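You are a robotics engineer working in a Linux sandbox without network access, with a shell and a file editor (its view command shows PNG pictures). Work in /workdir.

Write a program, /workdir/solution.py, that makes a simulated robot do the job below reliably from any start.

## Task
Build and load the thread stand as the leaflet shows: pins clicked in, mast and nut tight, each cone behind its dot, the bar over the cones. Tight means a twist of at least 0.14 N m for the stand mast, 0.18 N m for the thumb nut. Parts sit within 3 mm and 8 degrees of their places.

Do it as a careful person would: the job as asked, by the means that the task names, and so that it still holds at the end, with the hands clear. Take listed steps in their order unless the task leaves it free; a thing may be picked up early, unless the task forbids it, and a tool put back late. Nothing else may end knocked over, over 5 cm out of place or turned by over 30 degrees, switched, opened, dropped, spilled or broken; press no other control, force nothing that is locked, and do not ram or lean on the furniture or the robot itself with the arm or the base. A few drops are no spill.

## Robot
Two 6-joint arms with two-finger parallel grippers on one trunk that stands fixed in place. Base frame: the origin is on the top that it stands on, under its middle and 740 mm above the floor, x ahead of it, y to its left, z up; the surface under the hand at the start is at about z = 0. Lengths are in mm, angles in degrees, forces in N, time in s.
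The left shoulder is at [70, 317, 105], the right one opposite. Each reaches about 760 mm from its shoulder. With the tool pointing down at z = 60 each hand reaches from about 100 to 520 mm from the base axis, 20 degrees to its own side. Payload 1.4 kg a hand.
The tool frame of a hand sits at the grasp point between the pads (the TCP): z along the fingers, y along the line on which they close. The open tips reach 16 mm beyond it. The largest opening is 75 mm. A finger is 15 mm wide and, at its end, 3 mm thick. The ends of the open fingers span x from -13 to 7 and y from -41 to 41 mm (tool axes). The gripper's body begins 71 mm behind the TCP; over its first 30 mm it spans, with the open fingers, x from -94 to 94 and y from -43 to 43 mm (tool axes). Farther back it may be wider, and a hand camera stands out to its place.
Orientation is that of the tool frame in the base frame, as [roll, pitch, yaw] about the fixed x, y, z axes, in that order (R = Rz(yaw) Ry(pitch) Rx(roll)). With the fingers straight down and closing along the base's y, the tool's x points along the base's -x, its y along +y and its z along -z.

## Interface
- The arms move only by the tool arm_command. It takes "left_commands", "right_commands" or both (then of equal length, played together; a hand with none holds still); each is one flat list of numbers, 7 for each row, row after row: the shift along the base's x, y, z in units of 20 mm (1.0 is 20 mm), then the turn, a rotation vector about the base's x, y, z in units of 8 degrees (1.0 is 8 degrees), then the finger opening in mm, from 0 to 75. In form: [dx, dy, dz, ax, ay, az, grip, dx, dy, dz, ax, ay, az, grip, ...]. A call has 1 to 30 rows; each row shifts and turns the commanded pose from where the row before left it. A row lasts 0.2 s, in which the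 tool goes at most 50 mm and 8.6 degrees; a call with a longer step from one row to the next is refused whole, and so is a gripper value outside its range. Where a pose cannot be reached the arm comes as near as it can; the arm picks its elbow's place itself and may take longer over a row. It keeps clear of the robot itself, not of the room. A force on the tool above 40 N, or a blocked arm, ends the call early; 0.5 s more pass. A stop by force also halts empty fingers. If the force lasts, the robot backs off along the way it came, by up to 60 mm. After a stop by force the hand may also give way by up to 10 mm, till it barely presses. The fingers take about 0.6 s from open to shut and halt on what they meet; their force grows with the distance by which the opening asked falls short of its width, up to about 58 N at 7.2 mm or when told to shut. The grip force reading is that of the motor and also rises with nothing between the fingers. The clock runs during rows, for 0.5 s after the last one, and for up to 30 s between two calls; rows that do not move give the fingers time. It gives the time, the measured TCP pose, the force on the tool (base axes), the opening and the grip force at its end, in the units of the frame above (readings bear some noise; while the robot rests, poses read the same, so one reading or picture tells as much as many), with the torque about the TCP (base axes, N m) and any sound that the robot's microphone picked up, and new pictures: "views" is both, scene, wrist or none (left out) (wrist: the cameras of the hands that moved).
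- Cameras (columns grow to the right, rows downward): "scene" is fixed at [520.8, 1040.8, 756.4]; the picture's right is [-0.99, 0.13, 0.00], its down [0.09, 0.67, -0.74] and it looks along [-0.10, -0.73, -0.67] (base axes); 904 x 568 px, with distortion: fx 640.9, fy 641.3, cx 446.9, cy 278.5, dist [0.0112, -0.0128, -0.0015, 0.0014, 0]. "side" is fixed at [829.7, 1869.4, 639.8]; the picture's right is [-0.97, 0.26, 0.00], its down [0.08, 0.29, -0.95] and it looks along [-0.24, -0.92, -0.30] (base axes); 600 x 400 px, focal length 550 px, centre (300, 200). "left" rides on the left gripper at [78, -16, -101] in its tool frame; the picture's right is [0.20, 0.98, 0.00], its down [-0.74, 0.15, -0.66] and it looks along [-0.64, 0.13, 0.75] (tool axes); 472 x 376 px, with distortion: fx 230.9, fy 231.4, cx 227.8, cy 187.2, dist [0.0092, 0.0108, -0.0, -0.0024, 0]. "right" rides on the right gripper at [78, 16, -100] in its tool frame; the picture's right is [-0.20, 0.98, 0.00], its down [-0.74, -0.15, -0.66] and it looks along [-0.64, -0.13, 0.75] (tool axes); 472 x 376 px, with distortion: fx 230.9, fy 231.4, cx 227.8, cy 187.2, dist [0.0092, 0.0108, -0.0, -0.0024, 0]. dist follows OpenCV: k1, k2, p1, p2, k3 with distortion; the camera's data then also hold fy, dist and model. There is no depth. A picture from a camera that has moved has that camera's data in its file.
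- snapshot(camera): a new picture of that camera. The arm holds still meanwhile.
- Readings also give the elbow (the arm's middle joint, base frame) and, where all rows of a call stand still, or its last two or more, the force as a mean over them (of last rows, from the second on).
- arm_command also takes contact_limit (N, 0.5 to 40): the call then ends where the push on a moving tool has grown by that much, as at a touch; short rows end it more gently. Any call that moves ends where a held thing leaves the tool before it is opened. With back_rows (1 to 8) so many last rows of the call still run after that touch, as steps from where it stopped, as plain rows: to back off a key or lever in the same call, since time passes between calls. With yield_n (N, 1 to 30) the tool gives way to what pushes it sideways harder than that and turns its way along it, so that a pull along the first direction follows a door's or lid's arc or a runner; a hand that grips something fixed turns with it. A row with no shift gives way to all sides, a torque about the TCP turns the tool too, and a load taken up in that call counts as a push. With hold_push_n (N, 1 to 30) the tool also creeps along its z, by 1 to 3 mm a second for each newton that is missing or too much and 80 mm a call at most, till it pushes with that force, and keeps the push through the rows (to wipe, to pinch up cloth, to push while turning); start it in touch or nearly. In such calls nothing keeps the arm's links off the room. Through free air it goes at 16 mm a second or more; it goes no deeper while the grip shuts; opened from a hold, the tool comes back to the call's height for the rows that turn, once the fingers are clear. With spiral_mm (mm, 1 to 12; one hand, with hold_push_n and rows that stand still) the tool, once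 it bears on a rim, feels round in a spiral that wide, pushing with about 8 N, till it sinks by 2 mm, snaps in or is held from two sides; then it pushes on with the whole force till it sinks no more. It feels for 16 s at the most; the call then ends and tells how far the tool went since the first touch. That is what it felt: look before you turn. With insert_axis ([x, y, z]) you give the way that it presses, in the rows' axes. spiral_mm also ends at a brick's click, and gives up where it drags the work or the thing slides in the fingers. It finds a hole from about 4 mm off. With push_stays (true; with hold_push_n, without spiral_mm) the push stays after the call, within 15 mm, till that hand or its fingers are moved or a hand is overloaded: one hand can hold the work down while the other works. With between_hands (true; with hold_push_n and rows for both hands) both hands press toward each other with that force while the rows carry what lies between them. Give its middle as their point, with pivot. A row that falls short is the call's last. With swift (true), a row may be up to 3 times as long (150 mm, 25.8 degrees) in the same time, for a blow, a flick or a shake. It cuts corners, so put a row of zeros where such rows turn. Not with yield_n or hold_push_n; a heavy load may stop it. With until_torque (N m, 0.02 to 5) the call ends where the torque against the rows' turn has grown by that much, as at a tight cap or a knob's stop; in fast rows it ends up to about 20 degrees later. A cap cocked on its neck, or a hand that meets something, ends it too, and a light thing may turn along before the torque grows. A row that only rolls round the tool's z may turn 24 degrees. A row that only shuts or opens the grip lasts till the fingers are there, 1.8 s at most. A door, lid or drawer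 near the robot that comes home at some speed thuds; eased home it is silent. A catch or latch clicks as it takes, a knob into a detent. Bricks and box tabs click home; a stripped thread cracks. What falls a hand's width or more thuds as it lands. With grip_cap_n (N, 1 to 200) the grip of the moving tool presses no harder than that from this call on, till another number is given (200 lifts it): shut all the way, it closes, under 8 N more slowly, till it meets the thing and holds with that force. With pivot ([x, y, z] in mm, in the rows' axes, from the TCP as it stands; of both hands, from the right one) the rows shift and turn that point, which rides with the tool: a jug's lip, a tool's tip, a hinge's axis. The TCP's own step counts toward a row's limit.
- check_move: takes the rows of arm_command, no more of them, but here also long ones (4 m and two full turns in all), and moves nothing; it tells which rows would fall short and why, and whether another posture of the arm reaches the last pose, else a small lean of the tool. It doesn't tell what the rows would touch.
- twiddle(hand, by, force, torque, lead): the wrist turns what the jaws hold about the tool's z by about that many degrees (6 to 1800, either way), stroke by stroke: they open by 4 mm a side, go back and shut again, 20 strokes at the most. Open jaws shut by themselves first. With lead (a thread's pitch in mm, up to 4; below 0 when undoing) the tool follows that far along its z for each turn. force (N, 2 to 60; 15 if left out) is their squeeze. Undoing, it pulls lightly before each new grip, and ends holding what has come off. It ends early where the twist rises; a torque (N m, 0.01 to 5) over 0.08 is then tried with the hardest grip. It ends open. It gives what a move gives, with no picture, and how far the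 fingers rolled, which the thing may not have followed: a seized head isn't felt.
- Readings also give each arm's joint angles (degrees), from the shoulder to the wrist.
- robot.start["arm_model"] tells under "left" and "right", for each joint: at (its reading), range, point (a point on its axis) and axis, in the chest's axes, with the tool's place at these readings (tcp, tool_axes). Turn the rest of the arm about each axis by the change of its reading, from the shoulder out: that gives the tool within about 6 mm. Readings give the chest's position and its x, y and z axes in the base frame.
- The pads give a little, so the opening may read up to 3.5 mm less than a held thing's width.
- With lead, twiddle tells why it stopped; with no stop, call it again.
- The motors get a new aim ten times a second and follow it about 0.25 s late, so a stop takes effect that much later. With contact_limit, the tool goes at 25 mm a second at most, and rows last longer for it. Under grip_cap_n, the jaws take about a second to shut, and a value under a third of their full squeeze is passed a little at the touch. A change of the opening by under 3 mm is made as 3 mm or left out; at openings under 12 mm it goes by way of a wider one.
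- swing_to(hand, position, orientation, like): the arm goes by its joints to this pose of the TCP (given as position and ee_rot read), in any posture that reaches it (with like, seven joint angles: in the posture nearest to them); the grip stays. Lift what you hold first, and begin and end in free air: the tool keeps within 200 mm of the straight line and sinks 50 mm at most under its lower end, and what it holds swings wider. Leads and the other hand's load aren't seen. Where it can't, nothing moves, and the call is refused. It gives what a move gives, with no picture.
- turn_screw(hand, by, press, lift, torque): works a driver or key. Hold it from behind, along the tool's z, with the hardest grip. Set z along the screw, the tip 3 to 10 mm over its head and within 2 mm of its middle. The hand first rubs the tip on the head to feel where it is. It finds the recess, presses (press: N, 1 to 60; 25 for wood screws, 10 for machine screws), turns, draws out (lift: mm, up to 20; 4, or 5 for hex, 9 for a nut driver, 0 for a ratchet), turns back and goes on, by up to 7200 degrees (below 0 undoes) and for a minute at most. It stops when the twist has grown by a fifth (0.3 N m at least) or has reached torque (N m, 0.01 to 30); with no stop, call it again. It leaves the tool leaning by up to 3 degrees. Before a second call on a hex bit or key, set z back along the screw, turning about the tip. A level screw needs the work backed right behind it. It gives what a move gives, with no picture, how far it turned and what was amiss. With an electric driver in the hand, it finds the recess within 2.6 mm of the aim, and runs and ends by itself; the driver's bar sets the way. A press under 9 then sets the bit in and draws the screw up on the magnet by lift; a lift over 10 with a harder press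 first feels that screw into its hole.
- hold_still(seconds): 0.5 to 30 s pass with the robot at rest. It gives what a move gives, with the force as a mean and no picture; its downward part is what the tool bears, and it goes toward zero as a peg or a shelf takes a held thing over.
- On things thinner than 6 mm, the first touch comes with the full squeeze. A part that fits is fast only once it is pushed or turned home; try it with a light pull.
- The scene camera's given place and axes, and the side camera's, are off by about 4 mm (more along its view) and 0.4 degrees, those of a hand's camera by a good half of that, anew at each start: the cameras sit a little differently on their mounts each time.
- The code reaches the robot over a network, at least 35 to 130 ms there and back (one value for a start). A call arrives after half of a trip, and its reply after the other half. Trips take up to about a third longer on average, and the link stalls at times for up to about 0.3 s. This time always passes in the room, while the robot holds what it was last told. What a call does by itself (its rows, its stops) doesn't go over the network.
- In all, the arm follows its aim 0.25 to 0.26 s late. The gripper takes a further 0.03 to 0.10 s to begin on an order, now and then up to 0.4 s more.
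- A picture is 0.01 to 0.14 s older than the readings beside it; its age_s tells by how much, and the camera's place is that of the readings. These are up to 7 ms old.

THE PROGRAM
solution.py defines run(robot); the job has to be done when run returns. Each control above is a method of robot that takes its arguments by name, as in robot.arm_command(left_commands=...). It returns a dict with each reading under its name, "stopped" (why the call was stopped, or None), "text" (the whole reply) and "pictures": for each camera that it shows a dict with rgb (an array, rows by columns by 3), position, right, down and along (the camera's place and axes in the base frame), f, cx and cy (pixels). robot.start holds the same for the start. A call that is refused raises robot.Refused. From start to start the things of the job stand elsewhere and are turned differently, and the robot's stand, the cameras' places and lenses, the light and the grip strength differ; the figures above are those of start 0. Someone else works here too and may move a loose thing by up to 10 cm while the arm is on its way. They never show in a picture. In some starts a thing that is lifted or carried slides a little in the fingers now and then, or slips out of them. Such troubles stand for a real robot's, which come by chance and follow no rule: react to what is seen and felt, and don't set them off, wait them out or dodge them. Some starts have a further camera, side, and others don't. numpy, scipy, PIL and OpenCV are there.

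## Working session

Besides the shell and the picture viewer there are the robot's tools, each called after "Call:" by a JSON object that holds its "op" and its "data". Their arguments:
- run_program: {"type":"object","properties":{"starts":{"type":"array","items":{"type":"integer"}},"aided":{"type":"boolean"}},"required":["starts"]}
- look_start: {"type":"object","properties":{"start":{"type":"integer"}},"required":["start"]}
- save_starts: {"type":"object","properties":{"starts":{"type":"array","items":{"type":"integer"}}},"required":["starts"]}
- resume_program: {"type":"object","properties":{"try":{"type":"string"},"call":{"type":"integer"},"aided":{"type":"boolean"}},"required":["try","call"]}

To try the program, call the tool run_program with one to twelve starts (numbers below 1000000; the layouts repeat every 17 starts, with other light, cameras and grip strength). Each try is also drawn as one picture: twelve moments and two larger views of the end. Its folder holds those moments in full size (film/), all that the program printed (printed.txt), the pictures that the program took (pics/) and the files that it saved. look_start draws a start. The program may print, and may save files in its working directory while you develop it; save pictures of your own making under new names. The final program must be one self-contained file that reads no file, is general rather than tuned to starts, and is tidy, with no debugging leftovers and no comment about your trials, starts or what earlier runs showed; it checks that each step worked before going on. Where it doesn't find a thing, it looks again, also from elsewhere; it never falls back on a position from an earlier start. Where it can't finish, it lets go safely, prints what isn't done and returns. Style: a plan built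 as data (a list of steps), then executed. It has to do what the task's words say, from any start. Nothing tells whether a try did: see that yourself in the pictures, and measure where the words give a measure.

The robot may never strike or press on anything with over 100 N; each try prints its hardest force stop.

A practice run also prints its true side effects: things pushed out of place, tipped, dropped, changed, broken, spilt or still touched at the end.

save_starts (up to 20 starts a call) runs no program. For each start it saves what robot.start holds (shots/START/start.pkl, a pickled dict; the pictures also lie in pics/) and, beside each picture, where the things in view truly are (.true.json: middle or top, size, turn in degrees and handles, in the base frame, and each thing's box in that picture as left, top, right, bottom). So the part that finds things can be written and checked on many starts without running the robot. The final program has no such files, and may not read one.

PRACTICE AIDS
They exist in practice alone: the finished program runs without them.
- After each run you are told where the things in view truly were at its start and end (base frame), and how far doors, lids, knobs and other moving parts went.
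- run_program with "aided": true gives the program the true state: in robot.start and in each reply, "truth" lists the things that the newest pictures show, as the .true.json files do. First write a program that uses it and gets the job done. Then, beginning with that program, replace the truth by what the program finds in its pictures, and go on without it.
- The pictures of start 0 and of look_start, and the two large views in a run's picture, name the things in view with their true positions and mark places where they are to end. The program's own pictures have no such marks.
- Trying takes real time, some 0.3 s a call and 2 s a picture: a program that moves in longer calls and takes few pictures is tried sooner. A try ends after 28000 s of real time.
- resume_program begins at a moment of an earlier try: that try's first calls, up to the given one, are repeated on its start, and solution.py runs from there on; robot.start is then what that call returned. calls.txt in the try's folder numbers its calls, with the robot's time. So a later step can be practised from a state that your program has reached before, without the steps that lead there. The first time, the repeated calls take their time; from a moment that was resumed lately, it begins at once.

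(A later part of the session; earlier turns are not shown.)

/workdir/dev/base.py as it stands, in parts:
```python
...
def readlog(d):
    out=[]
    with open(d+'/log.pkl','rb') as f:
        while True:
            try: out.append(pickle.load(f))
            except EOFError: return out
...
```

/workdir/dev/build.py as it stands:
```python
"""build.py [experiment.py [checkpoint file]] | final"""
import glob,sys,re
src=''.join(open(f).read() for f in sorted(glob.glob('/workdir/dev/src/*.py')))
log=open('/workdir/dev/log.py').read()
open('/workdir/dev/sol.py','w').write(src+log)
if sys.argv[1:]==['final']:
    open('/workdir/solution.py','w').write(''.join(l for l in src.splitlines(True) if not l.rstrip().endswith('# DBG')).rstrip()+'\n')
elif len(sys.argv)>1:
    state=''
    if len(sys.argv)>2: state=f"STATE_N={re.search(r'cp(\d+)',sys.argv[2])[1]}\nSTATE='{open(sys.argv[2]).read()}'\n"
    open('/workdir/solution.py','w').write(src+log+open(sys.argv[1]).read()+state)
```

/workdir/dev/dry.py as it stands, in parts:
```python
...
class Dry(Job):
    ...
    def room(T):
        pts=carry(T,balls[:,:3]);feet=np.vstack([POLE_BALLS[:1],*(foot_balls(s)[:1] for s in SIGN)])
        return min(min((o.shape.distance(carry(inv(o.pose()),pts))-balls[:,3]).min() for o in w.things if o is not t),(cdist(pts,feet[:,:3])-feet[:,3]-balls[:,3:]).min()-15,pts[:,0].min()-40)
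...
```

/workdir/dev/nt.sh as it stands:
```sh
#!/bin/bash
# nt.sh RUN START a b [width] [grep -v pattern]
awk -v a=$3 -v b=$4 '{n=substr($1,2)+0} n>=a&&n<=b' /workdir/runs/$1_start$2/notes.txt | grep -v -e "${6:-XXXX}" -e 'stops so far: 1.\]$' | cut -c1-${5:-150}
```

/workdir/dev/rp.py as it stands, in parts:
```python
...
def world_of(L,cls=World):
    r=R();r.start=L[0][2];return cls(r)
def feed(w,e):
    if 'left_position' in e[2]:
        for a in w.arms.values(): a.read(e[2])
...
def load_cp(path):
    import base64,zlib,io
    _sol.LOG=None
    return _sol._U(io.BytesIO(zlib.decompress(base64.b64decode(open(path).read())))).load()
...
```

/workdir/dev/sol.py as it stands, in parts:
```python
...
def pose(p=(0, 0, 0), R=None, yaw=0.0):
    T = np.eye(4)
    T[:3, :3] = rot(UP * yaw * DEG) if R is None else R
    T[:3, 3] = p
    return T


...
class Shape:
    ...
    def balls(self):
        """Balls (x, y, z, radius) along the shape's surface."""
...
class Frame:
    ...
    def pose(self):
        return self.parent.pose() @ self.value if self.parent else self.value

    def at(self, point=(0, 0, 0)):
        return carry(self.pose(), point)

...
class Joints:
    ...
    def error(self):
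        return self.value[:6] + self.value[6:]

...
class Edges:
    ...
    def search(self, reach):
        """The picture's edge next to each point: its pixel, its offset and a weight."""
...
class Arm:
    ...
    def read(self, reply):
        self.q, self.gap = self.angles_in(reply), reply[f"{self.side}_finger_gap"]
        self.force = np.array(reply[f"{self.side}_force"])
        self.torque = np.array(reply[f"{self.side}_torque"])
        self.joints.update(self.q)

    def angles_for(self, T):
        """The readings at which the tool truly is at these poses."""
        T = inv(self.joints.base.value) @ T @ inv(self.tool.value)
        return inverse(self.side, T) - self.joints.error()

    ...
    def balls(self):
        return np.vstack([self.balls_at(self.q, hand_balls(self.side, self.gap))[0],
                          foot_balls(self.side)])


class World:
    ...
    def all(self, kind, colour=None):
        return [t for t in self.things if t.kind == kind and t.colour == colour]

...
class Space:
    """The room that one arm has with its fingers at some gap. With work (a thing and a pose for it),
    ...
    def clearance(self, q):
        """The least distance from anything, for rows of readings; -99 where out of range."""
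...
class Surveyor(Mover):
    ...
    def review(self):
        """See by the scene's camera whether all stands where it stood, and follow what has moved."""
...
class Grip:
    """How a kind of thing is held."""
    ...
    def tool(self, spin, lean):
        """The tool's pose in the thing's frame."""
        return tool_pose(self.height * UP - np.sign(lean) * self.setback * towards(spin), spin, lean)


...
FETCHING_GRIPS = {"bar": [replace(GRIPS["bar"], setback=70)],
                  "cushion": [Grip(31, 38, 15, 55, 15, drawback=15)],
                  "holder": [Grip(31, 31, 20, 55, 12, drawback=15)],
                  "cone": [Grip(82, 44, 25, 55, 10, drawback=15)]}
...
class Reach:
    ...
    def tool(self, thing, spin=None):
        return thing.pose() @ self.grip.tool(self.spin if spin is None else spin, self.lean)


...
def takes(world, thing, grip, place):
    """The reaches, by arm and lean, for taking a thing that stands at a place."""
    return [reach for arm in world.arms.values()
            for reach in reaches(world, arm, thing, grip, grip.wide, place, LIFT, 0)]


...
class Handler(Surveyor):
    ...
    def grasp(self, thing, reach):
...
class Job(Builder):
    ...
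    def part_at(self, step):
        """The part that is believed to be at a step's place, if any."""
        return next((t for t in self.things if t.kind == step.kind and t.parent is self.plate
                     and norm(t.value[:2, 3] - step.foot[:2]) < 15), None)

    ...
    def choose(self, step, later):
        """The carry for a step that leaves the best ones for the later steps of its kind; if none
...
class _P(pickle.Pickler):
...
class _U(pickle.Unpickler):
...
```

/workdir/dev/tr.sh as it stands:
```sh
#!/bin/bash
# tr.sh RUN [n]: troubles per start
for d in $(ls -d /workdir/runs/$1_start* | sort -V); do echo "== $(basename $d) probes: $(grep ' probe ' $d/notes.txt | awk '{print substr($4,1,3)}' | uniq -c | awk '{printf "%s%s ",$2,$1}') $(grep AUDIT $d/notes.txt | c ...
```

View /workdir/start0/pics/000_scene.png

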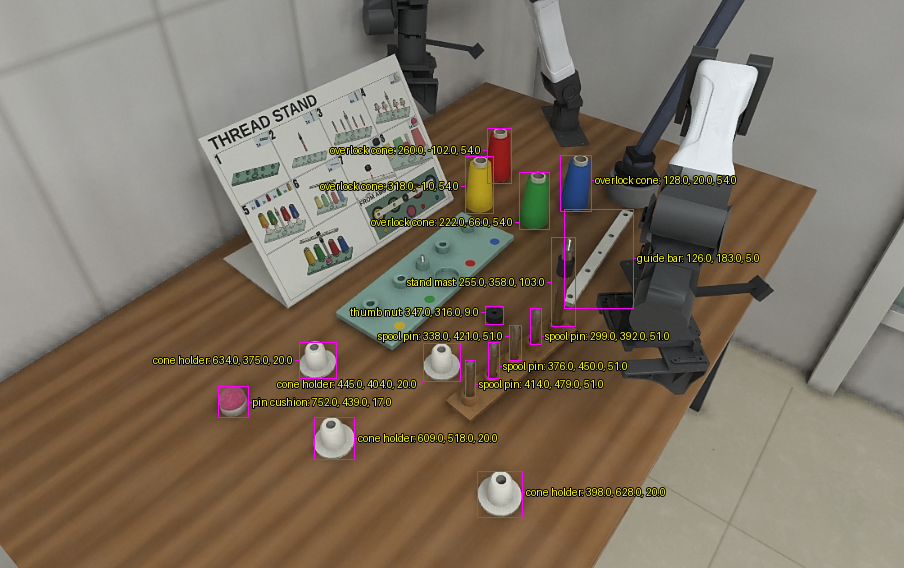

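```bash
cd /workdir && python3 dev/build.py && cat > tmp/t50.py <<'E'
import sys;sys.path.insert(0,'/workdir/dev')
from rp import *
import sol
sol.note=lambda *a:None
w,_=load_cp('runs/025_start0/cp693.txt')
c,=w.all('cushion');print(c.at(), w.table.pose()[:3,3])
a=w.arms['left'];print(a.joints.error(), a.joints.base.value[:3,3])
print([(t.name,t.at().round()) for t in w.things if t.parent is w.table])
for h,sb in ((31,15),(31,18),(27,15),(24,15),(35,18),(35,22)):
  g=Grip(h,38,15,55,sb,drawback=15)
  sp=Space(w,a,g.wide,alone=True,work=(c,c.pose()))
  out=[]
  for lean in (35,40,45,50,55,60,65,70):
    T=np.array([c.pose()@g.tool(s,lean) for s in range(0,360,2)])
    q=a.angles_for(T);room=sp.clearance(q);k=np.argmax(np.nan_to_num(q[:,2],nan=-9))
    out.append('%d:q3=%.0f q4=%.0f r=%.0f'%(lean,q[k,2],q[k,3],room[k]))
  print(h,sb,' | '.join(out))
for g in FETCHING_GRIPS['cushion']:
  print([(r.lean,round(r.merit)) for r in takes(w,c,g,c)])
E
OMP_NUM_THREADS=1 python3 tmp/t50.py
```

```text
[753.82 437.89  -0.09] [ 1.15 -5.13  0.  ]
[-0.3   0.43  0.63 -0.07 -1.13 -2.9 ] [ 4.19 -0.72 -2.27]
[('plate', array([439., 197.,   0.])), ('easel', array([611.,  12.,  -0.])), ('rack', array([336., 418.,   0.])), ('cushion', array([754., 438.,  -0.]))]
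31 15 35:q3=nan q4=nan r=-99 | 40:q3=nan q4=nan r=-99 | 45:q3=nan q4=nan r=-99 | 50:q3=nan q4=nan r=-99 | 55:q3=32 q4=23 r=3 | 60:q3=48 q4=8 r=-9 | 65:q3=58 q4=-4 r=-21 | 70:q3=66 q4=-14 r=-33
31 18 35:q3=nan q4=nan r=-99 | 40:q3=nan q4=nan r=-99 | 45:q3=nan q4=nan r=-99 | 50:q3=nan q4=nan r=-99 | 55:q3=35 q4=21 r=3 | 60:q3=50 q4=7 r=-9 | 65:q3=60 q4=-4 r=-21 | 70:q3=67 q4=-15 r=-33
27 15 35:q3=nan q4=nan r=-99 | 40:q3=nan q4=nan r=-99 | 45:q3=nan q4=nan r=-99 | 50:q3=nan q4=nan r=-99 | 55:q3=33 q4=22 r=-1 | 60:q3=49 q4=8 r=-13 | 65:q3=59 q4=-4 r=-25 | 70:q3=66 q4=-15 r=-37
24 15 35:q3=nan q4=nan r=-99 | 40:q3=nan q4=nan r=-99 | 45:q3=nan q4=nan r=-99 | 50:q3=nan q4=nan r=-99 | 55:q3=34 q4=21 r=-4 | 60:q3=49 q4=7 r=-16 | 65:q3=59 q4=-5 r=-28 | 70:q3=66 q4=-15 r=-40
35 18 35:q3=nan q4=nan r=-99 | 40:q3=nan q4=nan r=-99 | 45:q3=nan q4=nan r=-99 | 50:q3=nan q4=nan r=-99 | 55:q3=35 q4=22 r=7 | 60:q3=50 q4=8 r=-5 | 65:q3=60 q4=-4 r=-17 | 70:q3=67 q4=-15 r=-29
35 22 35:q3=nan q4=nan r=-99 | 40:q3=nan q4=nan r=-99 | 45:q3=nan q4=nan r=-99 | 50:q3=nan q4=nan r=-99 | 55:q3=39 q4=20 r=7 | 60:q3=53 q4=7 r=-5 | 65:q3=62 q4=-5 r=-17 | 70:q3=69 q4=-15 r=-29
[(0.0, -99), (0.0, -99), (0.0, -99), (0.0, -99), (0.0, -99), (0.0, -99), (0.0, -99), (0.0, -99), (0.0, -99), (0.0, -99), (0.0, -99), (0.0, -99), (0.0, -99), (0.0, -99), (0.0, -99), (0.0, -99), (0.0, -99), (0.0, -99), (0.0, -99), (0.0, -99), (0.0, -99), (0.0, -99)]
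```

```bash
cd /workdir && cat dev/build.py dev/vt.py; ls dev; ls runs/025_start35 | head -30; dev/nt.sh 025 35 10 52 170
```

```text
"""build.py [experiment.py [checkpoint file]] | final"""
import glob,sys,re
src=''.join(open(f).read() for f in sorted(glob.glob('/workdir/dev/src/*.py')))
log=open('/workdir/dev/log.py').read()
open('/workdir/dev/sol.py','w').write(src+log)
if sys.argv[1:]==['final']:
    open('/workdir/solution.py','w').write(''.join(l for l in src.splitlines(True) if not l.rstrip().endswith('# DBG')).rstrip()+'\n')
elif len(sys.argv)>1:
    state=''
    if len(sys.argv)>2: state=f"STATE_N={re.search(r'cp(\d+)',sys.argv[2])[1]}\nSTATE='{open(sys.argv[2]).read()}'\n"
    open('/workdir/solution.py','w').write(src+log+open(sys.argv[1]).read()+state)
import sys;sys.path.insert(0,'/workdir/dev')
import json,glob,pickle,time
from sol import *
from base import readlog
from mont import mont,lab
np.set_printoptions(precision=2,suppress=True,linewidth=170)
KIND={'cone holder':'holder','overlock cone':'cone','guide bar':'bar','pin cushion':'cushion','spool pin':'pin','stand mast':'mast','thumb nut':'nut'}
def truth(n):
    out=[]
    for f in glob.glob(f'/workdir/shots/{n}/pics/*.true.json'):
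        for t in json.load(open(f))['things']:
            if not any(o['name']==t['name'] and norm(np.array(o['centre'])-t['centre'])<3 for o in out): out.append(t)
    return out
class H:
    def __init__(s,b,side,start):
        s.side=side;s.joints=Joints(b,side,s.rd(start));s.take(start)
        s.tool=Frame(b,s.joints,pose(),spread(3,3,3,3))
        s.mount=Frame(b,s.tool,inv(s.joints.pose())@camera_pose(start['pictures'][side]),spread(2,3.5,.25,.25))
    def rd(s,r): return inverse(s.side,pose(r[s.side+'_position'],Rotation.from_euler('xyz',r[s.side+'_ee_rot'],degrees=True).as_matrix()))[0]
    def take(s,r):
        s.q=s.rd(r);s.gap=r[s.side+'_finger_gap'];s.joints.update(s.q)
    def balls(s):
        T,p,a=forward(s.side,s.q);hb=hand_balls(s.side,s.gap)
        return np.vstack([np.c_[carry(s.tool.pose(),hb[:,:3]),hb[:,3]],link_balls(p,a,s.side)[0],foot_balls(s.side)])
def draw(view,things,scale=3,others=None,im=None):
    if im is None: im=cv2.resize(view.raw,None,fx=scale,fy=scale,interpolation=cv2.INTER_CUBIC)
    for t in things:
        e=Edges(view,[t],[o for o in (others or things) if o.shape])
        if not len(e): continue
        uv=view.project(e.points());_,off,w=e.search(2)
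        for p,o,ww in zip(uv,off,w):
            c=(0,255,0) if abs(o)<1.1 and ww>.3 else (255,0,255)
            cv2.circle(im,tuple(((p+.5)*scale-.5).round().astype(int).tolist()),1,c,-1)
    return im
def mkview(pic,name,hands,fixed):
    if name in hands:
        h=hands[name];o=hands['left' if name=='right' else 'right']
        v=View(pic,h.mount,np.vstack([o.balls(),POLE_BALLS]))
        v.cover([carry(h.tool.pose(),p) for p in hand_outlines(name,h.gap)])
    else:
        v=View(pic,fixed[name],np.vstack([h.balls() for h in hands.values()]+[POLE_BALLS]))
    v.raw=pic['rgb'];v.balance(np.ones(3));return v
def setup(start):
    b=Belief();hands={s:H(b,s,start) for s in SIGN}
    fixed={n:Frame(b,None,camera_pose(p),spread(4,6,.4,.4)) for n,p in start['pictures'].items() if n not in SIGN}
    return b,hands,fixed
base.py
build.py
cam.py
dry.py
ed.py
eng0.py
exp1.py
exp2.py
fake.py
held.py
kin0.py
lint.py
log.py
mont.py
nt.sh
ortho.py
ov.py
platefit.py
plot.py
rp.py
shapefit.py
sol.py
src
tr.sh
tw.py
vt.py
belief.pkl
calls.txt
cp7.txt
film
film.png
log.pkl
notes.txt
pics
printed.txt
solution.py
#11 t24 look right pla243/0.9 lea57/1.0 rac142/0.9 mas77/0.8 pin36/0.9 pin36/0.9 pin34/0.9 pin31/0.9 hol32/0.9 hol42/0.9 hol28/1.0
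#11 t24   settle [1.50 1.35 2.40] 1.20
#13 t26 look right pla254/0.9 lea52/1.0 rac177/0.9 mas107/0.9 pin39/0.9 pin37/0.9 pin34/0.9 pin32/0.9 hol26/0.7 cus27/0.9 hol19/1.0 hol24/1.0
#15 t28 look right pla243/0.8 lea45/1.0 rac219/0.9 mas109/0.9 pin36/0.9 pin34/0.8 pin34/0.9 pin34/0.9 hol20/0.6 cus46/0.8 hol23/0.9
#15 t28   settle [0.48 -0.62 -0.20] 0.09
#16 t30 closed mast 24.10 P[-0.92 -0.17 134.48][-78.50 136.15 17.72]
#18 t32 SLID mast 0.65 0.79 P[0.11 -0.07 -14.17][-1.07 0.63 -0.02]
#18 t32 look right pla267/0.9 lea68/1.0 rac174/0.9 mas110/0.8 pin39/0.9 pin37/0.9 pin34/0.9 pin32/0.9 hol26/0.7 cus28/0.9
#18 t32 inhand P[-2.87 -5.14 149.06][-77.62 134.67 18.59] 24.30 110/0.79
#20 t35 look right pla138/1.0 lea97/1.0 mas110/0.9 hol44/0.8 hol40/0.8
#20 t35 inhand P[-3.15 -5.54 149.21][-77.49 134.37 18.75] 24.30 110/0.88
#22 t37 look right pla152/1.0 lea96/1.0 mas109/0.9 hol45/0.8 hol40/0.9
#22 t37 inhand P[-3.23 -5.66 150.29][-77.46 134.32 18.79] 24.30 109/0.87
#25 t40 look right pla145/1.0 lea96/1.0 mas110/0.9 hol45/0.8 hol40/0.9
#25 t40 inhand P[-3.32 -5.82 150.52][-77.40 134.20 18.87] 24.30 110/0.89
#25 t40 probe mast (0, 0) [-0.14 0.89 4.09] [1.00 1.07 1.29] [0.51 -0.24 0.92] 4.00
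#31 t47 look right pla151/1.0 lea96/1.0 mas110/0.9 hol45/0.8 hol40/0.9
#31 t47 inhand P[-3.41 -5.96 150.63][-77.34 134.07 18.96] 24.30 110/0.87
#31 t47 probe mast (-1.5, 0) [-1.34 0.02 4.12] [-1.36 0.59 1.50] [-2.13 -0.15 0.99] 3.50
#35 t52 look right pla139/1.0 lea96/1.0 mas110/0.8 hol45/0.8 hol40/0.9
#35 t52 inhand P[-3.43 -6.00 150.58][-77.31 134.00 19.01] 24.30 110/0.84
#35 t52 probe mast (1.5, 0) [0.94 0.80 4.36] [2.82 0.79 1.27] [2.57 0.48 0.93] 3.50
#40 t58 SLID mast 0.79 0.94 P[-0.87 -2.40 0.13][-0.84 0.29 0.01]
#40 t58 look right pla141/1.0 lea96/1.0 mas110/0.9 hol45/0.8 hol40/0.8
#40 t58 inhand P[-3.32 -5.82 150.03][-76.86 133.34 19.77] 24.30 110/0.94
#40 t58 probe mast (0, 0) [-0.30 -0.08 6.31] [1.86 -0.03 0.90] [-1.04 -0.81 1.50] 1.80
#44 t62 look right pla172/1.0 lea96/1.0 mas110/0.9 hol45/0.8 hol40/0.8
#44 t62 inhand P[-3.38 -5.96 150.18][-76.61 132.90 20.05] 24.30 110/0.90
#44 t62 probe mast (-3, 0) [-3.36 -0.45 3.13] [-4.88 -0.62 -7.31] [-6.61 -1.11 -7.87] 0.90
#45 t64 lower [-3.21 -1.84 1.75] [2.70 1.70 1.50]
#46 t68 stroke 30 -20 -0.02 0.08 [-4.40 -4.20 0.60] [18.00 -0.00 31.45]
#50 t74 look right pla194/1.0 lea70/0.3 rac164/0.9 mas134/0.2 pin35/1.0 pin35/0.9 pin33/1.0 pin30/1.0 hol16/0.7
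#50 t74 TROUBLE the mast is not where it was
```

```bash
cd /workdir && cat dev/log.py dev/fake.py; grep -n "def readlog" -A22 dev/base.py; grep -H SLID runs/02[0-5]_start*/notes.txt | awk '{z=$0; sub(/.*P\[/,"",z); split(z,a,/[ \]]/); if (a[3]<-3||a[3]>3) print}' | cut -c1-140
```

```text
import pickle, time, io, base64, zlib
np.set_printoptions(precision=2,suppress=True,linewidth=200)
LOG=None
def fmt(a):
    if isinstance(a,View): return ' '.join(f'{t.kind[:3]}{n}/{s:.1f}' for t,(n,s) in a.support.items() if n>12)
    if isinstance(a,float): return '%.2f'%a
    if isinstance(a,np.ndarray) and a.shape==(4,4): return 'P'+fmt(a[:3,3])+fmt(rotvec(a[:3,:3])/DEG)
    if isinstance(a,np.ndarray): return '['+' '.join('%.2f'%x for x in a.ravel())+']'
    return str(a)
def note(*a):
    if LOG is None: return
    LOG.txt.write(f'#{LOG.n} t{LOG.t:.0f} '+' '.join(map(fmt,a))+'\n');LOG.txt.flush()
    if isinstance(a[0],str) and a[0]=='look' and LOG.w is not None:
        pickle.dump((LOG.n,a[1],a[2].pose(),[(t.kind,t.colour,t.pose()) for t in LOG.w.things]),LOG.bel);LOG.bel.flush()
class Log:
    def __init__(s,robot,n=0):
        global LOG;LOG=s
        s.r=robot;s.start=robot.start;s.Refused=robot.Refused;s.f=open('log.pkl','wb');s.n=n;s.t=0;s.w=None
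        s.txt=open('notes.txt','w');s.bel=open('belief.pkl','wb')
        pickle.dump(('start',{},robot.start,n),s.f)
    def __getattr__(s,name):
        def f(**k):
            r=getattr(s.r,name)(**k);s.n+=1;s.t=r.get('t',s.t);s.last=r
            pickle.dump((name,k,r,s.n),s.f);s.f.flush()
            extra=[l for l in r.get('text','').split('\n') if l.strip() and not re.match(r'(t:|left_|right_|chest|stops so far|(left|right) joints allow)',l)]
            if name!='snapshot' and (r.get('stopped') or extra): note('  REPLY',name,r.get('stopped'),extra)
            return r
        return f
class _P(pickle.Pickler):
    def persistent_id(s,o):
        if isinstance(o,type) and globals().get(o.__name__) is o and o.__name__!='Rotation': return o.__name__
        if o is LOG: return 'LOG'
class _U(pickle.Unpickler):
    def persistent_load(s,n): return globals()[n]
def checkpoint(w,**extra):
    w.__dict__.pop("survey",None)
    b=io.BytesIO();_P(b).dump((w,extra));open(f'cp{LOG.n}.txt','w').write(base64.b64encode(zlib.compress(b.getvalue())).decode());note('CHECKPOINT',LOG.n)
def restore(robot):
    Log(robot,STATE_N);w,extra=_U(io.BytesIO(zlib.decompress(base64.b64decode(STATE)))).load();LOG.w=w
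    for t in w.things:
        t.shape=cone_shape(t.colour) if t.kind=='cone' else plate_shape(w.dots) if t.kind=='plate' else SHAPES[t.kind]
    return w,extra
def status(w,arm,tag=''):
    T,P,A=[x[0] for x in forward(arm.side,arm.q)];tau=np.cross(A,T[:3,3]-P)@arm.force/1000+A@arm.torque
    rel=inv(w.plate.pose())@arm.held.pose() if arm.held else inv(w.plate.pose())@arm.tool.pose()
    note(tag,'foot',rel[:3,3],'axis',rel[:2,2]/DEG,'lag',arm.aim-arm.q,'F',arm.force,'T',arm.torque,'gap',arm.gap,'plate',w.plate.at()[:2],bearing(w.plate.pose()[:3,0]))
import sys;sys.path.insert(0,'/workdir');sys.path.insert(0,'/workdir/dev')
import pickle,os,numpy as np
import solution as S
class Fake:
    class Refused(Exception): pass
    def __init__(s,n):
        s.start=pickle.load(open(f'/workdir/shots/{n}/start.pkl','rb'));s.r={k:v for k,v in s.start.items() if k!='pictures'}
    def snapshot(s,camera): return dict(stopped=None,text='',pictures={camera:{**s.start['pictures'][camera],'rgb':s.start['pictures'][camera]['rgb']*0+100}})
    def arm_command(s,**k):
        for side in S.SIGN:
            rows=np.reshape(k.get(side+'_commands',[]),(-1,7));assert len(rows)<=30
            for x in rows:
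                assert S.norm(x[:3])*20<=50 and S.norm(x[3:6])*8<=8.6,x
                s.r[side+'_position']=np.array(s.r[side+'_position'])+x[:3]*20
                s.r[side+'_ee_rot']=(S.Rotation.from_rotvec(x[3:6]*8,degrees=True)*S.Rotation.from_euler('xyz',s.r[side+'_ee_rot'],degrees=True)).as_euler('xyz',degrees=True)
                s.r[side+'_finger_gap']=x[6];s.r['t']+=.2
            q=S.inverse(side,S.pose(s.r[side+'_position'],S.Rotation.from_euler('xyz',s.r[side+'_ee_rot'],degrees=True).as_matrix()))[0]
            s.r[side+'_joint angles']=np.insert(q,2,0)
        return dict(s.r)
if __name__=='__main__':
    os.chdir('/workdir/tmp');S.run(Fake(int(sys.argv[1])))
46:def readlog(d):
47-    out=[]
48-    with open(d+'/log.pkl','rb') as f:
49-        while True:
50-            try: out.append(pickle.load(f))
51-            except EOFError: return out
52-class Arm:
53-    def __init__(s,robot,side):
54-        s.r=robot;s.side=side;s.p,s.R=s.read();s.grip=s.r.last[side+'_finger_gap']
55-    def read(s):
56-        r=s.r.last;return np.array(r[s.side+'_position']),rpy(r[s.side+'_ee_rot'])
57-    def go(s,p=None,R=None,grip=None,step=30,astep=6,hold=0,**k):
58-        p=s.p if p is None else np.array(p,float);R=s.R if R is None else R
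59-        if grip is not None:s.grip=grip
60-        d=p-s.p;w=np.degrees(rotvec(R@s.R.T))
61-        n=int(max(1,np.ceil(np.linalg.norm(d)/step),np.ceil(np.linalg.norm(w)/astep)))
62-        rows=[list(d/n/20)+list(w/n/8)+[s.grip]]*n+[[0]*6+[s.grip]]*hold
63-        s.p,s.R=p,R
64-        for i in range(0,len(rows),30):
65-            s.r.tag=(s.side,p,R)
66-            kk=dict(k)
67-            if i+30<len(rows): kk.pop('views',None)
68-            r=s.r.arm_command(**{s.side+'_commands':[float(x) for row in rows[i:i+30] for x in row]},**kk)
runs/020_start10/notes.txt:#208 t324 SLID pin 0.88 0.96 P[0.06 0.02 6.13][-0.06 0.02 0.00]
runs/020_start14/notes.txt:#181 t315 SLID pin 0.80 1.00 P[0.21 0.43 4.04][-0.46 0.00 0.00]
runs/020_start14/notes.txt:#276 t457 SLID holder 0.13 0.98 P[4.86 6.03 6.96][0.59 -0.35 0.07]
runs/023_start16/notes.txt:#243 t437 SLID pin 0.60 0.80 P[1.61 0.46 4.93][0.26 0.30 0.01]
runs/023_start16/notes.txt:#266 t466 SLID pin 0.80 0.93 P[0.28 0.10 -7.67][0.05 0.03 -0.00]
runs/023_start16/notes.txt:#321 t534 SLID pin 0.49 0.75 P[0.25 0.18 7.34][0.15 -0.20 0.02]
runs/023_start16/notes.txt:#331 t548 SLID pin 0.77 0.82 P[0.11 0.03 5.46][0.06 -0.13 0.01]
runs/023_start16/notes.txt:#343 t565 SLID pin 0.04 0.72 P[-0.78 -1.43 6.52][0.18 -0.85 -0.01]
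runs/023_start16/notes.txt:#424 t686 SLID pin 0.69 0.86 P[-0.14 -0.11 -11.79][0.27 -0.34 0.00]
runs/023_start16/notes.txt:#472 t742 SLID pin 0.76 0.86 P[0.27 0.24 7.65][0.26 -0.29 0.00]
runs/023_start16/notes.txt:#474 t744 SLID pin 0.69 0.86 P[0.99 0.85 -3.62][0.47 -0.54 0.00]
runs/023_start16/notes.txt:#500 t778 SLID pin 0.48 0.72 P[0.95 1.19 -7.28][-0.09 0.41 -0.00]
runs/023_start16/notes.txt:#518 t800 SLID pin 0.63 0.68 P[0.50 0.34 3.07][0.59 -0.91 0.00]
runs/025_start35/notes.txt:#18 t32 SLID mast 0.65 0.79 P[0.11 -0.07 -14.17][-1.07 0.63 -0.02]
runs/025_start45/notes.txt:#363 t535 SLID red cone 0.36 0.90 P[0.94 0.90 -5.32][0.05 -3.63 0.05]
runs/025_start46/notes.txt:#118 t225 SLID pin 0.85 0.94 P[0.05 0.01 13.52][0.02 -0.03 -0.01]
runs/025_start46/notes.txt:#213 t331 SLID pin 0.72 0.90 P[0.67 -0.04 -9.05][-0.13 -0.70 -0.01]
runs/025_start46/notes.txt:#217 t336 SLID pin 0.72 0.79 P[-1.28 0.41 7.52][0.69 2.00 0.00]
runs/025_start48/notes.txt:#18 t33 SLID mast 0.54 0.85 P[0.14 0.04 -20.73][0.02 -0.04 0.02]
runs/025_start51/notes.txt:#550 t768 SLID nut 0.09 0.76 P[0.40 -0.04 -3.57][-0.02 0.38 -0.00]
```

```bash
cd /workdir && mkdir -p tmp/held && cp dev/sol.py tmp/sol025.py && cat > tmp/t51.py <<'E'
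"""dump the world right after each first grasp of a step (exact replay of run 025)"""
import sys,glob,re,os,io,zlib,base64
sys.path[:0]=['/workdir/tmp','/workdir/dev']
import sol025 as S
from base import readlog
class Stop(BaseException): pass
class Replay:
    class Refused(Exception): pass
    def __init__(s,L,n): s.L,s.n,s.start=L,n,L[0][2]
    def __getattr__(s,name):
        def f(**k):
            s.n+=1;e=s.L[s.n]
            if e[0]!=name: raise Stop(f'diverged {s.n}')
            return e[2]
        return f
for st in sys.argv[1:]:
    d=f'/workdir/runs/025_start{st}';L=readlog(d)
    for f in sorted(glob.glob(d+'/cp*.txt'),key=lambda f:int(re.search(r'cp(\d+)',f)[1])):
        n=int(re.search(r'cp(\d+)',f)[1]);S.LOG=None
        w,_=S._U(io.BytesIO(zlib.decompress(base64.b64decode(open(f).read())))).load()
        r=w.robot=Replay(L,n);pend=[s for s in S.PLAN if s not in w.done]
        if not pend or w.part_at(pend[0]): continue
        try:
            w.review();w.carry=c=w.choose(pend[0],pend[1:]);w.grasp(c.thing,c.take)
        except (Stop,S.Trouble) as e: print(st,n,e);continue
        w.robot=None;b=io.BytesIO();S._P(b).dump((w,{}));open(f'/workdir/tmp/held/{st}_{r.n}_{c.thing.kind}.txt','w').write(base64.b64encode(zlib.compress(b.getvalue())).decode())
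E
(OMP_NUM_THREADS=1 python3 tmp/t51.py 35 48 46 45 51 36 > tmp/o1.txt 2>&1 &) ; (OMP_NUM_THREADS=1 python3 tmp/t51.py 42 40 37 49 50 0 > tmp/o2.txt 2>&1 &) ; dev/nt.sh 025 46 108 235 150 'look\|settle' | head -120
```

```text
#108 t214 inhand P[0.67 -0.19 66.79][28.27 162.36 -3.66] 10.50 41/0.90
#110 t217 inhand P[0.65 -0.17 66.66][28.28 162.45 -3.64] 10.50 41/1.00
#112 t219 inhand P[0.66 -0.17 66.70][28.29 162.47 -3.61] 10.50 41/0.90
#118 t225 SLID pin 0.85 0.94 P[0.05 0.01 13.52][0.02 -0.03 -0.01]
#118 t225 inhand P[0.60 -0.15 53.32][28.27 162.49 -3.65] 10.50 33/0.94
#118 t225 probe pin (0, 0) [-0.21 -0.63 4.95] [0.51 -0.88 -10.58] [0.53 -0.57 1.27] 1.00
#125 t233 inhand P[0.59 -0.15 53.85][28.27 162.44 -3.63] 10.50 33/0.76
#125 t233 probe pin (-1.5, 0) [-0.35 -0.56 8.11] [-0.50 -0.64 1.46] [-0.34 -0.57 0.17] 6.20
#132 t241 inhand P[0.54 -0.14 53.83][28.27 162.41 -3.64] 10.50 27/0.74
#132 t241 probe pin (1.5, 0) [0.27 -0.41 5.17] [0.22 -0.72 1.17] [0.10 -0.38 0.10] 5.50
#136 t245 inhand P[0.52 -0.13 53.85][28.26 162.35 -3.64] 10.50 33/0.79
#136 t245 probe pin (0, 0) [-0.40 0.32 3.76] [-0.16 -0.15 0.83] [-0.21 -0.13 0.27] 3.60
#143 t253 inhand P[0.47 -0.11 54.08][28.26 162.33 -3.64] 10.50 27/0.85
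#143 t253 probe pin (-3, 0) [-0.86 -0.37 3.69] [-0.79 0.39 1.31] [-0.71 -0.25 -0.00] 2.80
#150 t261 inhand P[0.44 -0.10 54.46][28.25 162.27 -3.64] 10.50 33/0.85
#150 t261 probe pin (3, 0) [0.25 -0.18 3.99] [-0.07 -0.43 0.71] [-0.24 -0.20 -0.30] 5.80
#157 t269 inhand P[0.38 -0.08 54.68][28.25 162.24 -3.65] 10.50 27/0.70
#157 t269 probe pin (0, 1.6) [-0.41 1.00 3.11] [-0.05 0.33 0.26] [-0.47 0.02 -0.55] 6.10
#161 t273 inhand P[0.33 -0.07 54.80][28.25 162.22 -3.64] 10.50 27/0.74
#161 t273 probe pin (0, -1.6) [-0.26 -0.86 5.61] [-0.22 -0.47 -0.44] [-0.33 -0.32 -0.71] 4.00
#168 t281 inhand P[0.29 -0.06 54.47][28.25 162.20 -3.65] 10.50 27/0.74
#168 t281 probe pin (-1.8, 1.6) [-0.50 1.15 2.47] [-0.88 0.52 0.20] [-0.74 0.18 -0.42] 5.00
#175 t289 inhand P[0.27 -0.05 54.47][28.25 162.15 -3.65] 10.50 33/0.76
#175 t289 probe pin (1.8, -1.6) [-0.07 -0.90 5.99] [-0.13 -0.66 0.24] [-0.12 -0.35 -0.37] 5.40
#182 t297 inhand P[0.25 -0.05 54.31][28.25 162.14 -3.65] 10.50 27/0.81
#182 t297 probe pin (1.8, 1.6) [0.64 1.49 5.89] [0.51 1.32 -0.41] [0.17 -0.03 -0.33] 5.70
#189 t305 inhand P[0.25 -0.04 54.34][28.25 162.14 -3.64] 10.50 27/0.70
#189 t305 probe pin (-1.8, -1.6) [-0.42 -1.10 1.64] [-0.02 -1.10 0.45] [0.01 -0.24 -0.13] 4.00
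#196 t313 inhand P[0.21 -0.03 54.46][28.25 162.13 -3.65] 10.50 27/0.81
#196 t313 probe pin (-4.5, 0) [-1.38 -0.12 5.96] [-0.85 0.00 0.29] [-0.81 -0.46 -0.31] 4.30
#203 t321 inhand P[0.18 -0.02 54.40][28.25 162.11 -3.64] 10.50 27/0.78
#203 t321 probe pin (4.5, 0) [0.40 -0.18 5.64] [-0.02 -0.37 -0.11] [-0.25 0.04 -0.38] 5.10
#204 t323 TROUBLE the pin did not find its way in
#209 t328 inhand P[0.48 -0.06 52.55][28.29 162.46 -3.47] 10.50 32/0.91
#211 t329 inhand P[0.49 -0.08 52.53][28.31 162.56 -3.44] 10.50 33/0.73
#213 t331 SLID pin 0.72 0.90 P[0.67 -0.04 -9.05][-0.13 -0.70 -0.01]
#213 t331 inhand P[0.50 -0.15 61.42][28.39 163.24 -3.49] 10.50 29/0.90
#217 t336 SLID pin 0.72 0.79 P[-1.28 0.41 7.52][0.69 2.00 0.00]
#217 t336 inhand P[-0.31 0.13 54.22][28.03 161.12 -3.96] 10.50 33/0.79
#217 t336 probe pin (0, 0) [-0.07 0.36 4.18] [0.84 -0.36 -6.87] [-0.63 0.18 -0.09] 3.70
#221 t340 inhand P[-0.50 0.19 54.03][28.00 160.85 -4.00] 10.50 33/0.76
#221 t340 probe pin (-1.5, 0) [-0.93 -0.08 0.71] [-0.60 -0.05 0.10] [-0.76 0.00 -0.01] 5.30
#228 t348 inhand P[-0.66 0.24 54.11][27.98 160.71 -4.03] 10.50 33/0.91
#228 t348 probe pin (1.5, 0) [-0.38 0.29 4.18] [-0.48 0.16 -0.16] [-0.52 0.01 -0.19] 6.00
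#232 t352 inhand P[-0.74 0.26 54.24][27.97 160.68 -4.04] 10.50 27/0.81
#232 t352 probe pin (0, 0) [-0.11 -0.00 2.92] [-0.28 -0.27 0.08] [-0.44 -0.01 -0.13] 5.40
```

```bash
cd /workdir && dev/tr.sh 025 1 | grep == ; grep -H "meet the" runs/02[3-5]_start*/notes.txt | cut -c1-190; dev/nt.sh 025 37 345 372 150 'settle'; dev/nt.sh 025 42 1 400 150 'settle\|look\|inhand\|lower' | head -40
```

```text
== 025_start0 probes: mas1 pin4 hol4 con4 bar1 nut1  
== 025_start35 probes: mas5  
== 025_start36 probes: mas1 pin4 hol4 con4 bar3 nut1 cus1  AUDIT 0.63
== 025_start37 probes: mas1 pin4 hol4 con4 bar1 nut1 cus1  AUDIT 8.32
== 025_start40 probes: mas1 pin7 hol4 con4 bar1 nut5 cus1  AUDIT 6.18
== 025_start42 probes: mas1 pin4 hol3  
== 025_start45 probes: mas1 pin4 hol4 con4 bar1 nut1 cus1  AUDIT -1.14
== 025_start46 probes: mas1 pin32 hol4 con4 bar1 nut4 cus1  AUDIT 12.63
== 025_start48 probes: mas1 pin4 hol4 con4 bar1 nut2 cus1  AUDIT 1.19
== 025_start49 probes: mas1 pin4 hol4 con4 bar1 nut3 cus1  AUDIT 2.22
== 025_start50 probes: mas1 pin5 hol4 con4 bar1 nut3 cus1  AUDIT 5.43
== 025_start51 probes: mas1 pin4 hol4 con4 bar1 nut1  
runs/025_start37/notes.txt:#365 t529   REPLY arm_command None ['left hand out of reach, approached as far as the arm can: row 4 (row 4: the arm would meet the other arm; short by 4.0 mm and 
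runs/025_start42/notes.txt:#50 t82   REPLY arm_command None ['left hand out of reach, approached as far as the arm can: row 8 (row 8: the arm would meet the other arm; short by 2.0 mm and 4.
#347 t507 look left pla104/1.0 lea33/1.0 pin32/0.8 pin32/0.8 hol85/0.9 hol40/0.9 con76/0.8 con47/0.9 con42/0.8 con49/0.8
#347 t507 inhand P[-1.12 -0.47 22.81][-35.47 131.91 14.08] 31.80 85/0.91
#347 t507 probe holder (0, 0) [0.17 -0.14 -2.14] [0.47 -0.58 -6.36] [-0.22 -0.40 -9.50] 1.70
#348 t509 lower [0.87 0.66 46.82] [2.90 -4.30 2.20]
#349 t510 lower [-0.76 -0.71 31.30] [4.80 -5.90 0.80]
#350 t511 lower [1.35 1.00 16.22] [3.70 -5.20 0.70]
#351 t512 lower [0.05 -1.53 2.77] [2.80 -4.90 1.50]
#352 t513 lower [1.90 -0.38 2.38] [3.10 -5.20 4.20]
#356 t517 look left pla26/1.0 lea52/0.9 pin34/0.8 pin30/0.8 hol73/1.0 hol36/0.9 con63/0.9 con46/0.9 con32/0.7 con48/0.9
#356 t517 MOUNTED holder P[18.22 -135.17 30.09][-0.20 -0.08 -0.00] 73 0.97
#356 t517 CHECKPOINT 356
#357 t517 look scene pla127/1.0 lea196/1.0 rac83/0.8 mas79/0.8 pin23/0.8 pin25/0.9 pin20/0.9 hol21/0.9 hol33/1.0 hol30/1.0 hol17/0.8 con56/1.0 con53/1
#357 t517 CARRY green cone 2.64 left 50 300 320 P[438.15 9.11 33.66][-0.00 0.06 0.15]
#359 t521 look left pla64/0.9 lea47/0.9 pin26/0.7 hol65/0.7 con59/0.9 con109/0.8 con30/0.4 con42/0.6 bar32/1.0
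#361 t523 look left pla46/0.8 lea50/0.9 pin20/0.7 hol46/0.6 con57/1.0 con111/1.0 con17/0.8 con26/0.7
#363 t525 look left pla35/0.9 lea52/0.9 hol35/0.8 con46/1.0 con117/1.0 con23/0.7
#364 t527 closed green cone 44.10 P[0.93 -0.32 83.16][66.81 115.77 -31.16]
#365 t529   REPLY arm_command None ['left hand out of reach, approached as far as the arm can: row 4 (row 4: the arm would meet the other arm; short b
#365 t529 TROUBLE the left arm fell short (out of reach)
#369 t536 look right pla22/1.0 lea22/1.0 pin21/0.8 hol31/0.9 con28/1.0 con48/1.0 con28/0.9 con66/1.0 bar37/1.0
#370 t536 look left pla70/0.9 lea58/1.0 pin26/0.8 hol67/0.7 con24/1.0 con94/1.0 con16/1.0 bar55/1.0
#370 t536 inhand P[0.80 -1.02 82.13][69.97 120.70 -27.52] 44.10 94/0.99
#9 t20 CHECKPOINT 9
#10 t20 CARRY mast 4.41 left 25 290 320 P[443.50 -0.49 29.73][-0.00 0.00 -0.04]
#19 t35 closed mast 24.10 P[0.11 -1.32 133.47][90.67 129.60 -20.11]
#23 t40 TROUBLE the plate is not where it was
#31 t52 FOUND plate 1 P[425.19 -0.85 -0.00][0.00 0.00 -0.14]
#45 t73 probe mast (0, 0) [1.41 1.24 2.67] [-1.01 -0.84 -4.57] [-0.97 0.41 -6.73] 3.80
#47 t78 stroke 320 280 -0.03 0.07 [-2.60 1.70 -2.20] [18.00 0.00 35.69]
#50 t82   REPLY arm_command None ['left hand out of reach, approached as far as the arm can: row 8 (row 8: the arm would meet the other arm; short by 
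#50 t82 TROUBLE the left arm fell short (out of reach)
#52 t85 ANEW mast 2.79 30 P[18.00 0.00 35.69][0.00 0.00 0.00]
#60 t98 closed mast 24.10 P[0.15 0.61 133.92][-51.72 142.23 13.49]
#62 t102 stroke 40 5 -0.10 0.00 [-1.60 -3.20 0.40] [18.00 0.00 34.14]
#68 t109 closed mast 24.00 P[-0.68 1.91 131.64][-88.80 125.80 24.31]
#69 t115 stroke 70 5 0.09 0.06 [-3.30 -3.50 0.30] [18.12 -0.12 33.69]
#74 t121 closed mast 24.00 P[-0.66 -1.53 133.40][-88.54 126.14 23.84]
#75 t127 stroke 70 5 0.08 0.07 [-4.10 -3.60 0.00] [18.18 -0.14 33.63]
#80 t133 closed mast 24.10 P[-0.43 -1.59 133.67][-88.66 125.86 23.47]
#81 t137 stroke 70 5 0.08 0.10 [-4.90 -5.10 2.00] [18.23 -0.13 33.45]
#85 t143 closed mast 24.00 P[0.14 -0.10 132.00][-88.50 126.05 23.77]
#86 t146 stroke 70 5 0.05 0.08 [-4.10 -3.80 -0.30] [18.26 -0.10 33.27]
#90 t152 closed mast 24.10 P[0.16 1.09 133.85][-88.41 125.68 23.58]
#91 t156 stroke 70 5 -0.03 0.01 [3.20 3.60 3.50] [18.27 -0.09 33.00]
#95 t161 closed mast 24.00 P[0.23 0.26 131.63][-88.64 125.95 24.42]
#96 t164 stroke 70 5 0.04 0.07 [-6.30 -6.70 -0.50] [18.30 -0.07 32.74]
#100 t170 closed mast 24.00 P[0.38 1.08 133.01][-88.59 125.87 23.98]
#101 t174 stroke 70 5 0.02 0.06 [-4.80 -6.60 0.50] [18.32 -0.05 32.56]
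#105 t179 closed mast 24.10 P[-0.19 0.00 133.94][-88.74 125.77 24.02]
#106 t183 stroke 70 5 0.04 0.08 [-6.00 -5.80 -0.60] [18.32 -0.04 32.37]
#110 t188 closed mast 24.10 P[0.24 0.41 133.52][-88.42 125.84 24.15]
#111 t192 stroke 70 5 0.03 0.08 [-4.20 -3.60 -0.40] [18.34 -0.02 32.15]
#115 t198 closed mast 24.10 P[0.07 0.91 134.67][-88.54 125.78 24.15]
#116 t201 stroke 70 5 -0.08 -0.03 [1.60 1.30 2.70] [18.35 -0.00 31.90]
#120 t207 closed mast 24.10 P[0.01 -0.01 134.38][-88.24 125.91 24.01]
#121 t210 stroke 70 5 0.01 0.06 [-3.70 -2.70 -0.70] [18.37 0.03 31.61]
#125 t216 closed mast 24.00 P[0.01 -0.93 134.22][-88.77 125.81 23.88]
#126 t220 stroke 70 5 -0.07 -0.02 [-7.10 -5.80 -0.90] [18.38 0.05 31.40]
#130 t225 closed mast 24.10 P[0.54 0.98 133.42][-88.53 126.05 24.37]
#131 t229 stroke 70 5 0.00 0.05 [-3.30 -3.80 -0.20] [18.39 0.07 31.19]
#135 t234 closed mast 24.00 P[0.19 -0.22 134.22][-88.47 125.70 23.83]
#136 t238 stroke 70 5 0.02 0.07 [-1.70 0.50 0.30] [18.40 0.08 31.01]
```

```bash
cd /workdir && cat > tmp/t52.py <<'E'
import sys;sys.path.insert(0,'/workdir/dev')
from rp import *
for st,n in ((37,365),(42,50)):
    L=readlog(f'runs/025_start{st}');w=world_of(L);feed(w,L[n])
    a,b=w.arms['left'],w.arms['right']
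    A,B=a.balls(),b.balls()
    D=cdist(A[:,:3],B[:,:3])-A[:,3:]-B[:,3]
    i,j=np.unravel_index(D.argmin(),D.shape)
    print(st,a.q,b.q,'min',D.min(),i-len(A),j-len(B),A[i],B[j],a.tool.at(),b.tool.at())
    print(L[n][2]['text'][:300])
E
OMP_NUM_THREADS=1 python3 tmp/t52.py; cat tmp/o1.txt tmp/o2.txt; ls tmp/held | wc -l
```

```text
37 [63.39 57.26 36.01 35.72 91.79 -0.01] [  2.4  -20.14  82.2   77.94  90.03  -0.08] min 5.906507792827597 -16 -96 [ 319.95 -218.85  287.51   40.  ] [ 311.14 -264.08  300.63    2.  ] [ 355.4 -278.   108.3] [ 298.  -290.2  308.3]
t: 528.8
left_position: [355.4, -278.0, 108.3]
left_ee_rot: [178.2, 51.0, 116.6]
left_force: [-4.6, 9.5, -2.7]
left_torque: [-0.07, -0.05, 0.05]
left_finger_gap: 44.1
left_gripper_force: 24.6
left_joint angles: [63.4, 57.2, 0.0, 36.2, 35.6, 91.8, 0.0]
left_elbow: [167.9, 83.8, 247.9]
left hand out o
42 [40.34 34.84 47.9  65.72 90.62 -1.92] [51.73  3.8  81.14 66.52 89.66  2.31] min 22.91562125605317 -14 -16 [369.65  37.01 412.18  42.  ] [281.29 -19.5  409.63  40.  ] [439.  -17.6 184.4] [276.1 -21.6 217.7]
t: 82.5
left_position: [439.0, -17.6, 184.4]
left_ee_rot: [178.2, 31.5, 137.4]
left_force: [3.5, -1.8, 1.8]
left_torque: [0.04, 0.03, -0.05]
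left_finger_gap: 40.1
left_gripper_force: 0.0
left_joint angles: [40.3, 34.9, 0.0, 47.9, 65.7, 90.6, -1.9]
left_elbow: [190.0, 188.9, 322.1]
left hand out of r
31
```

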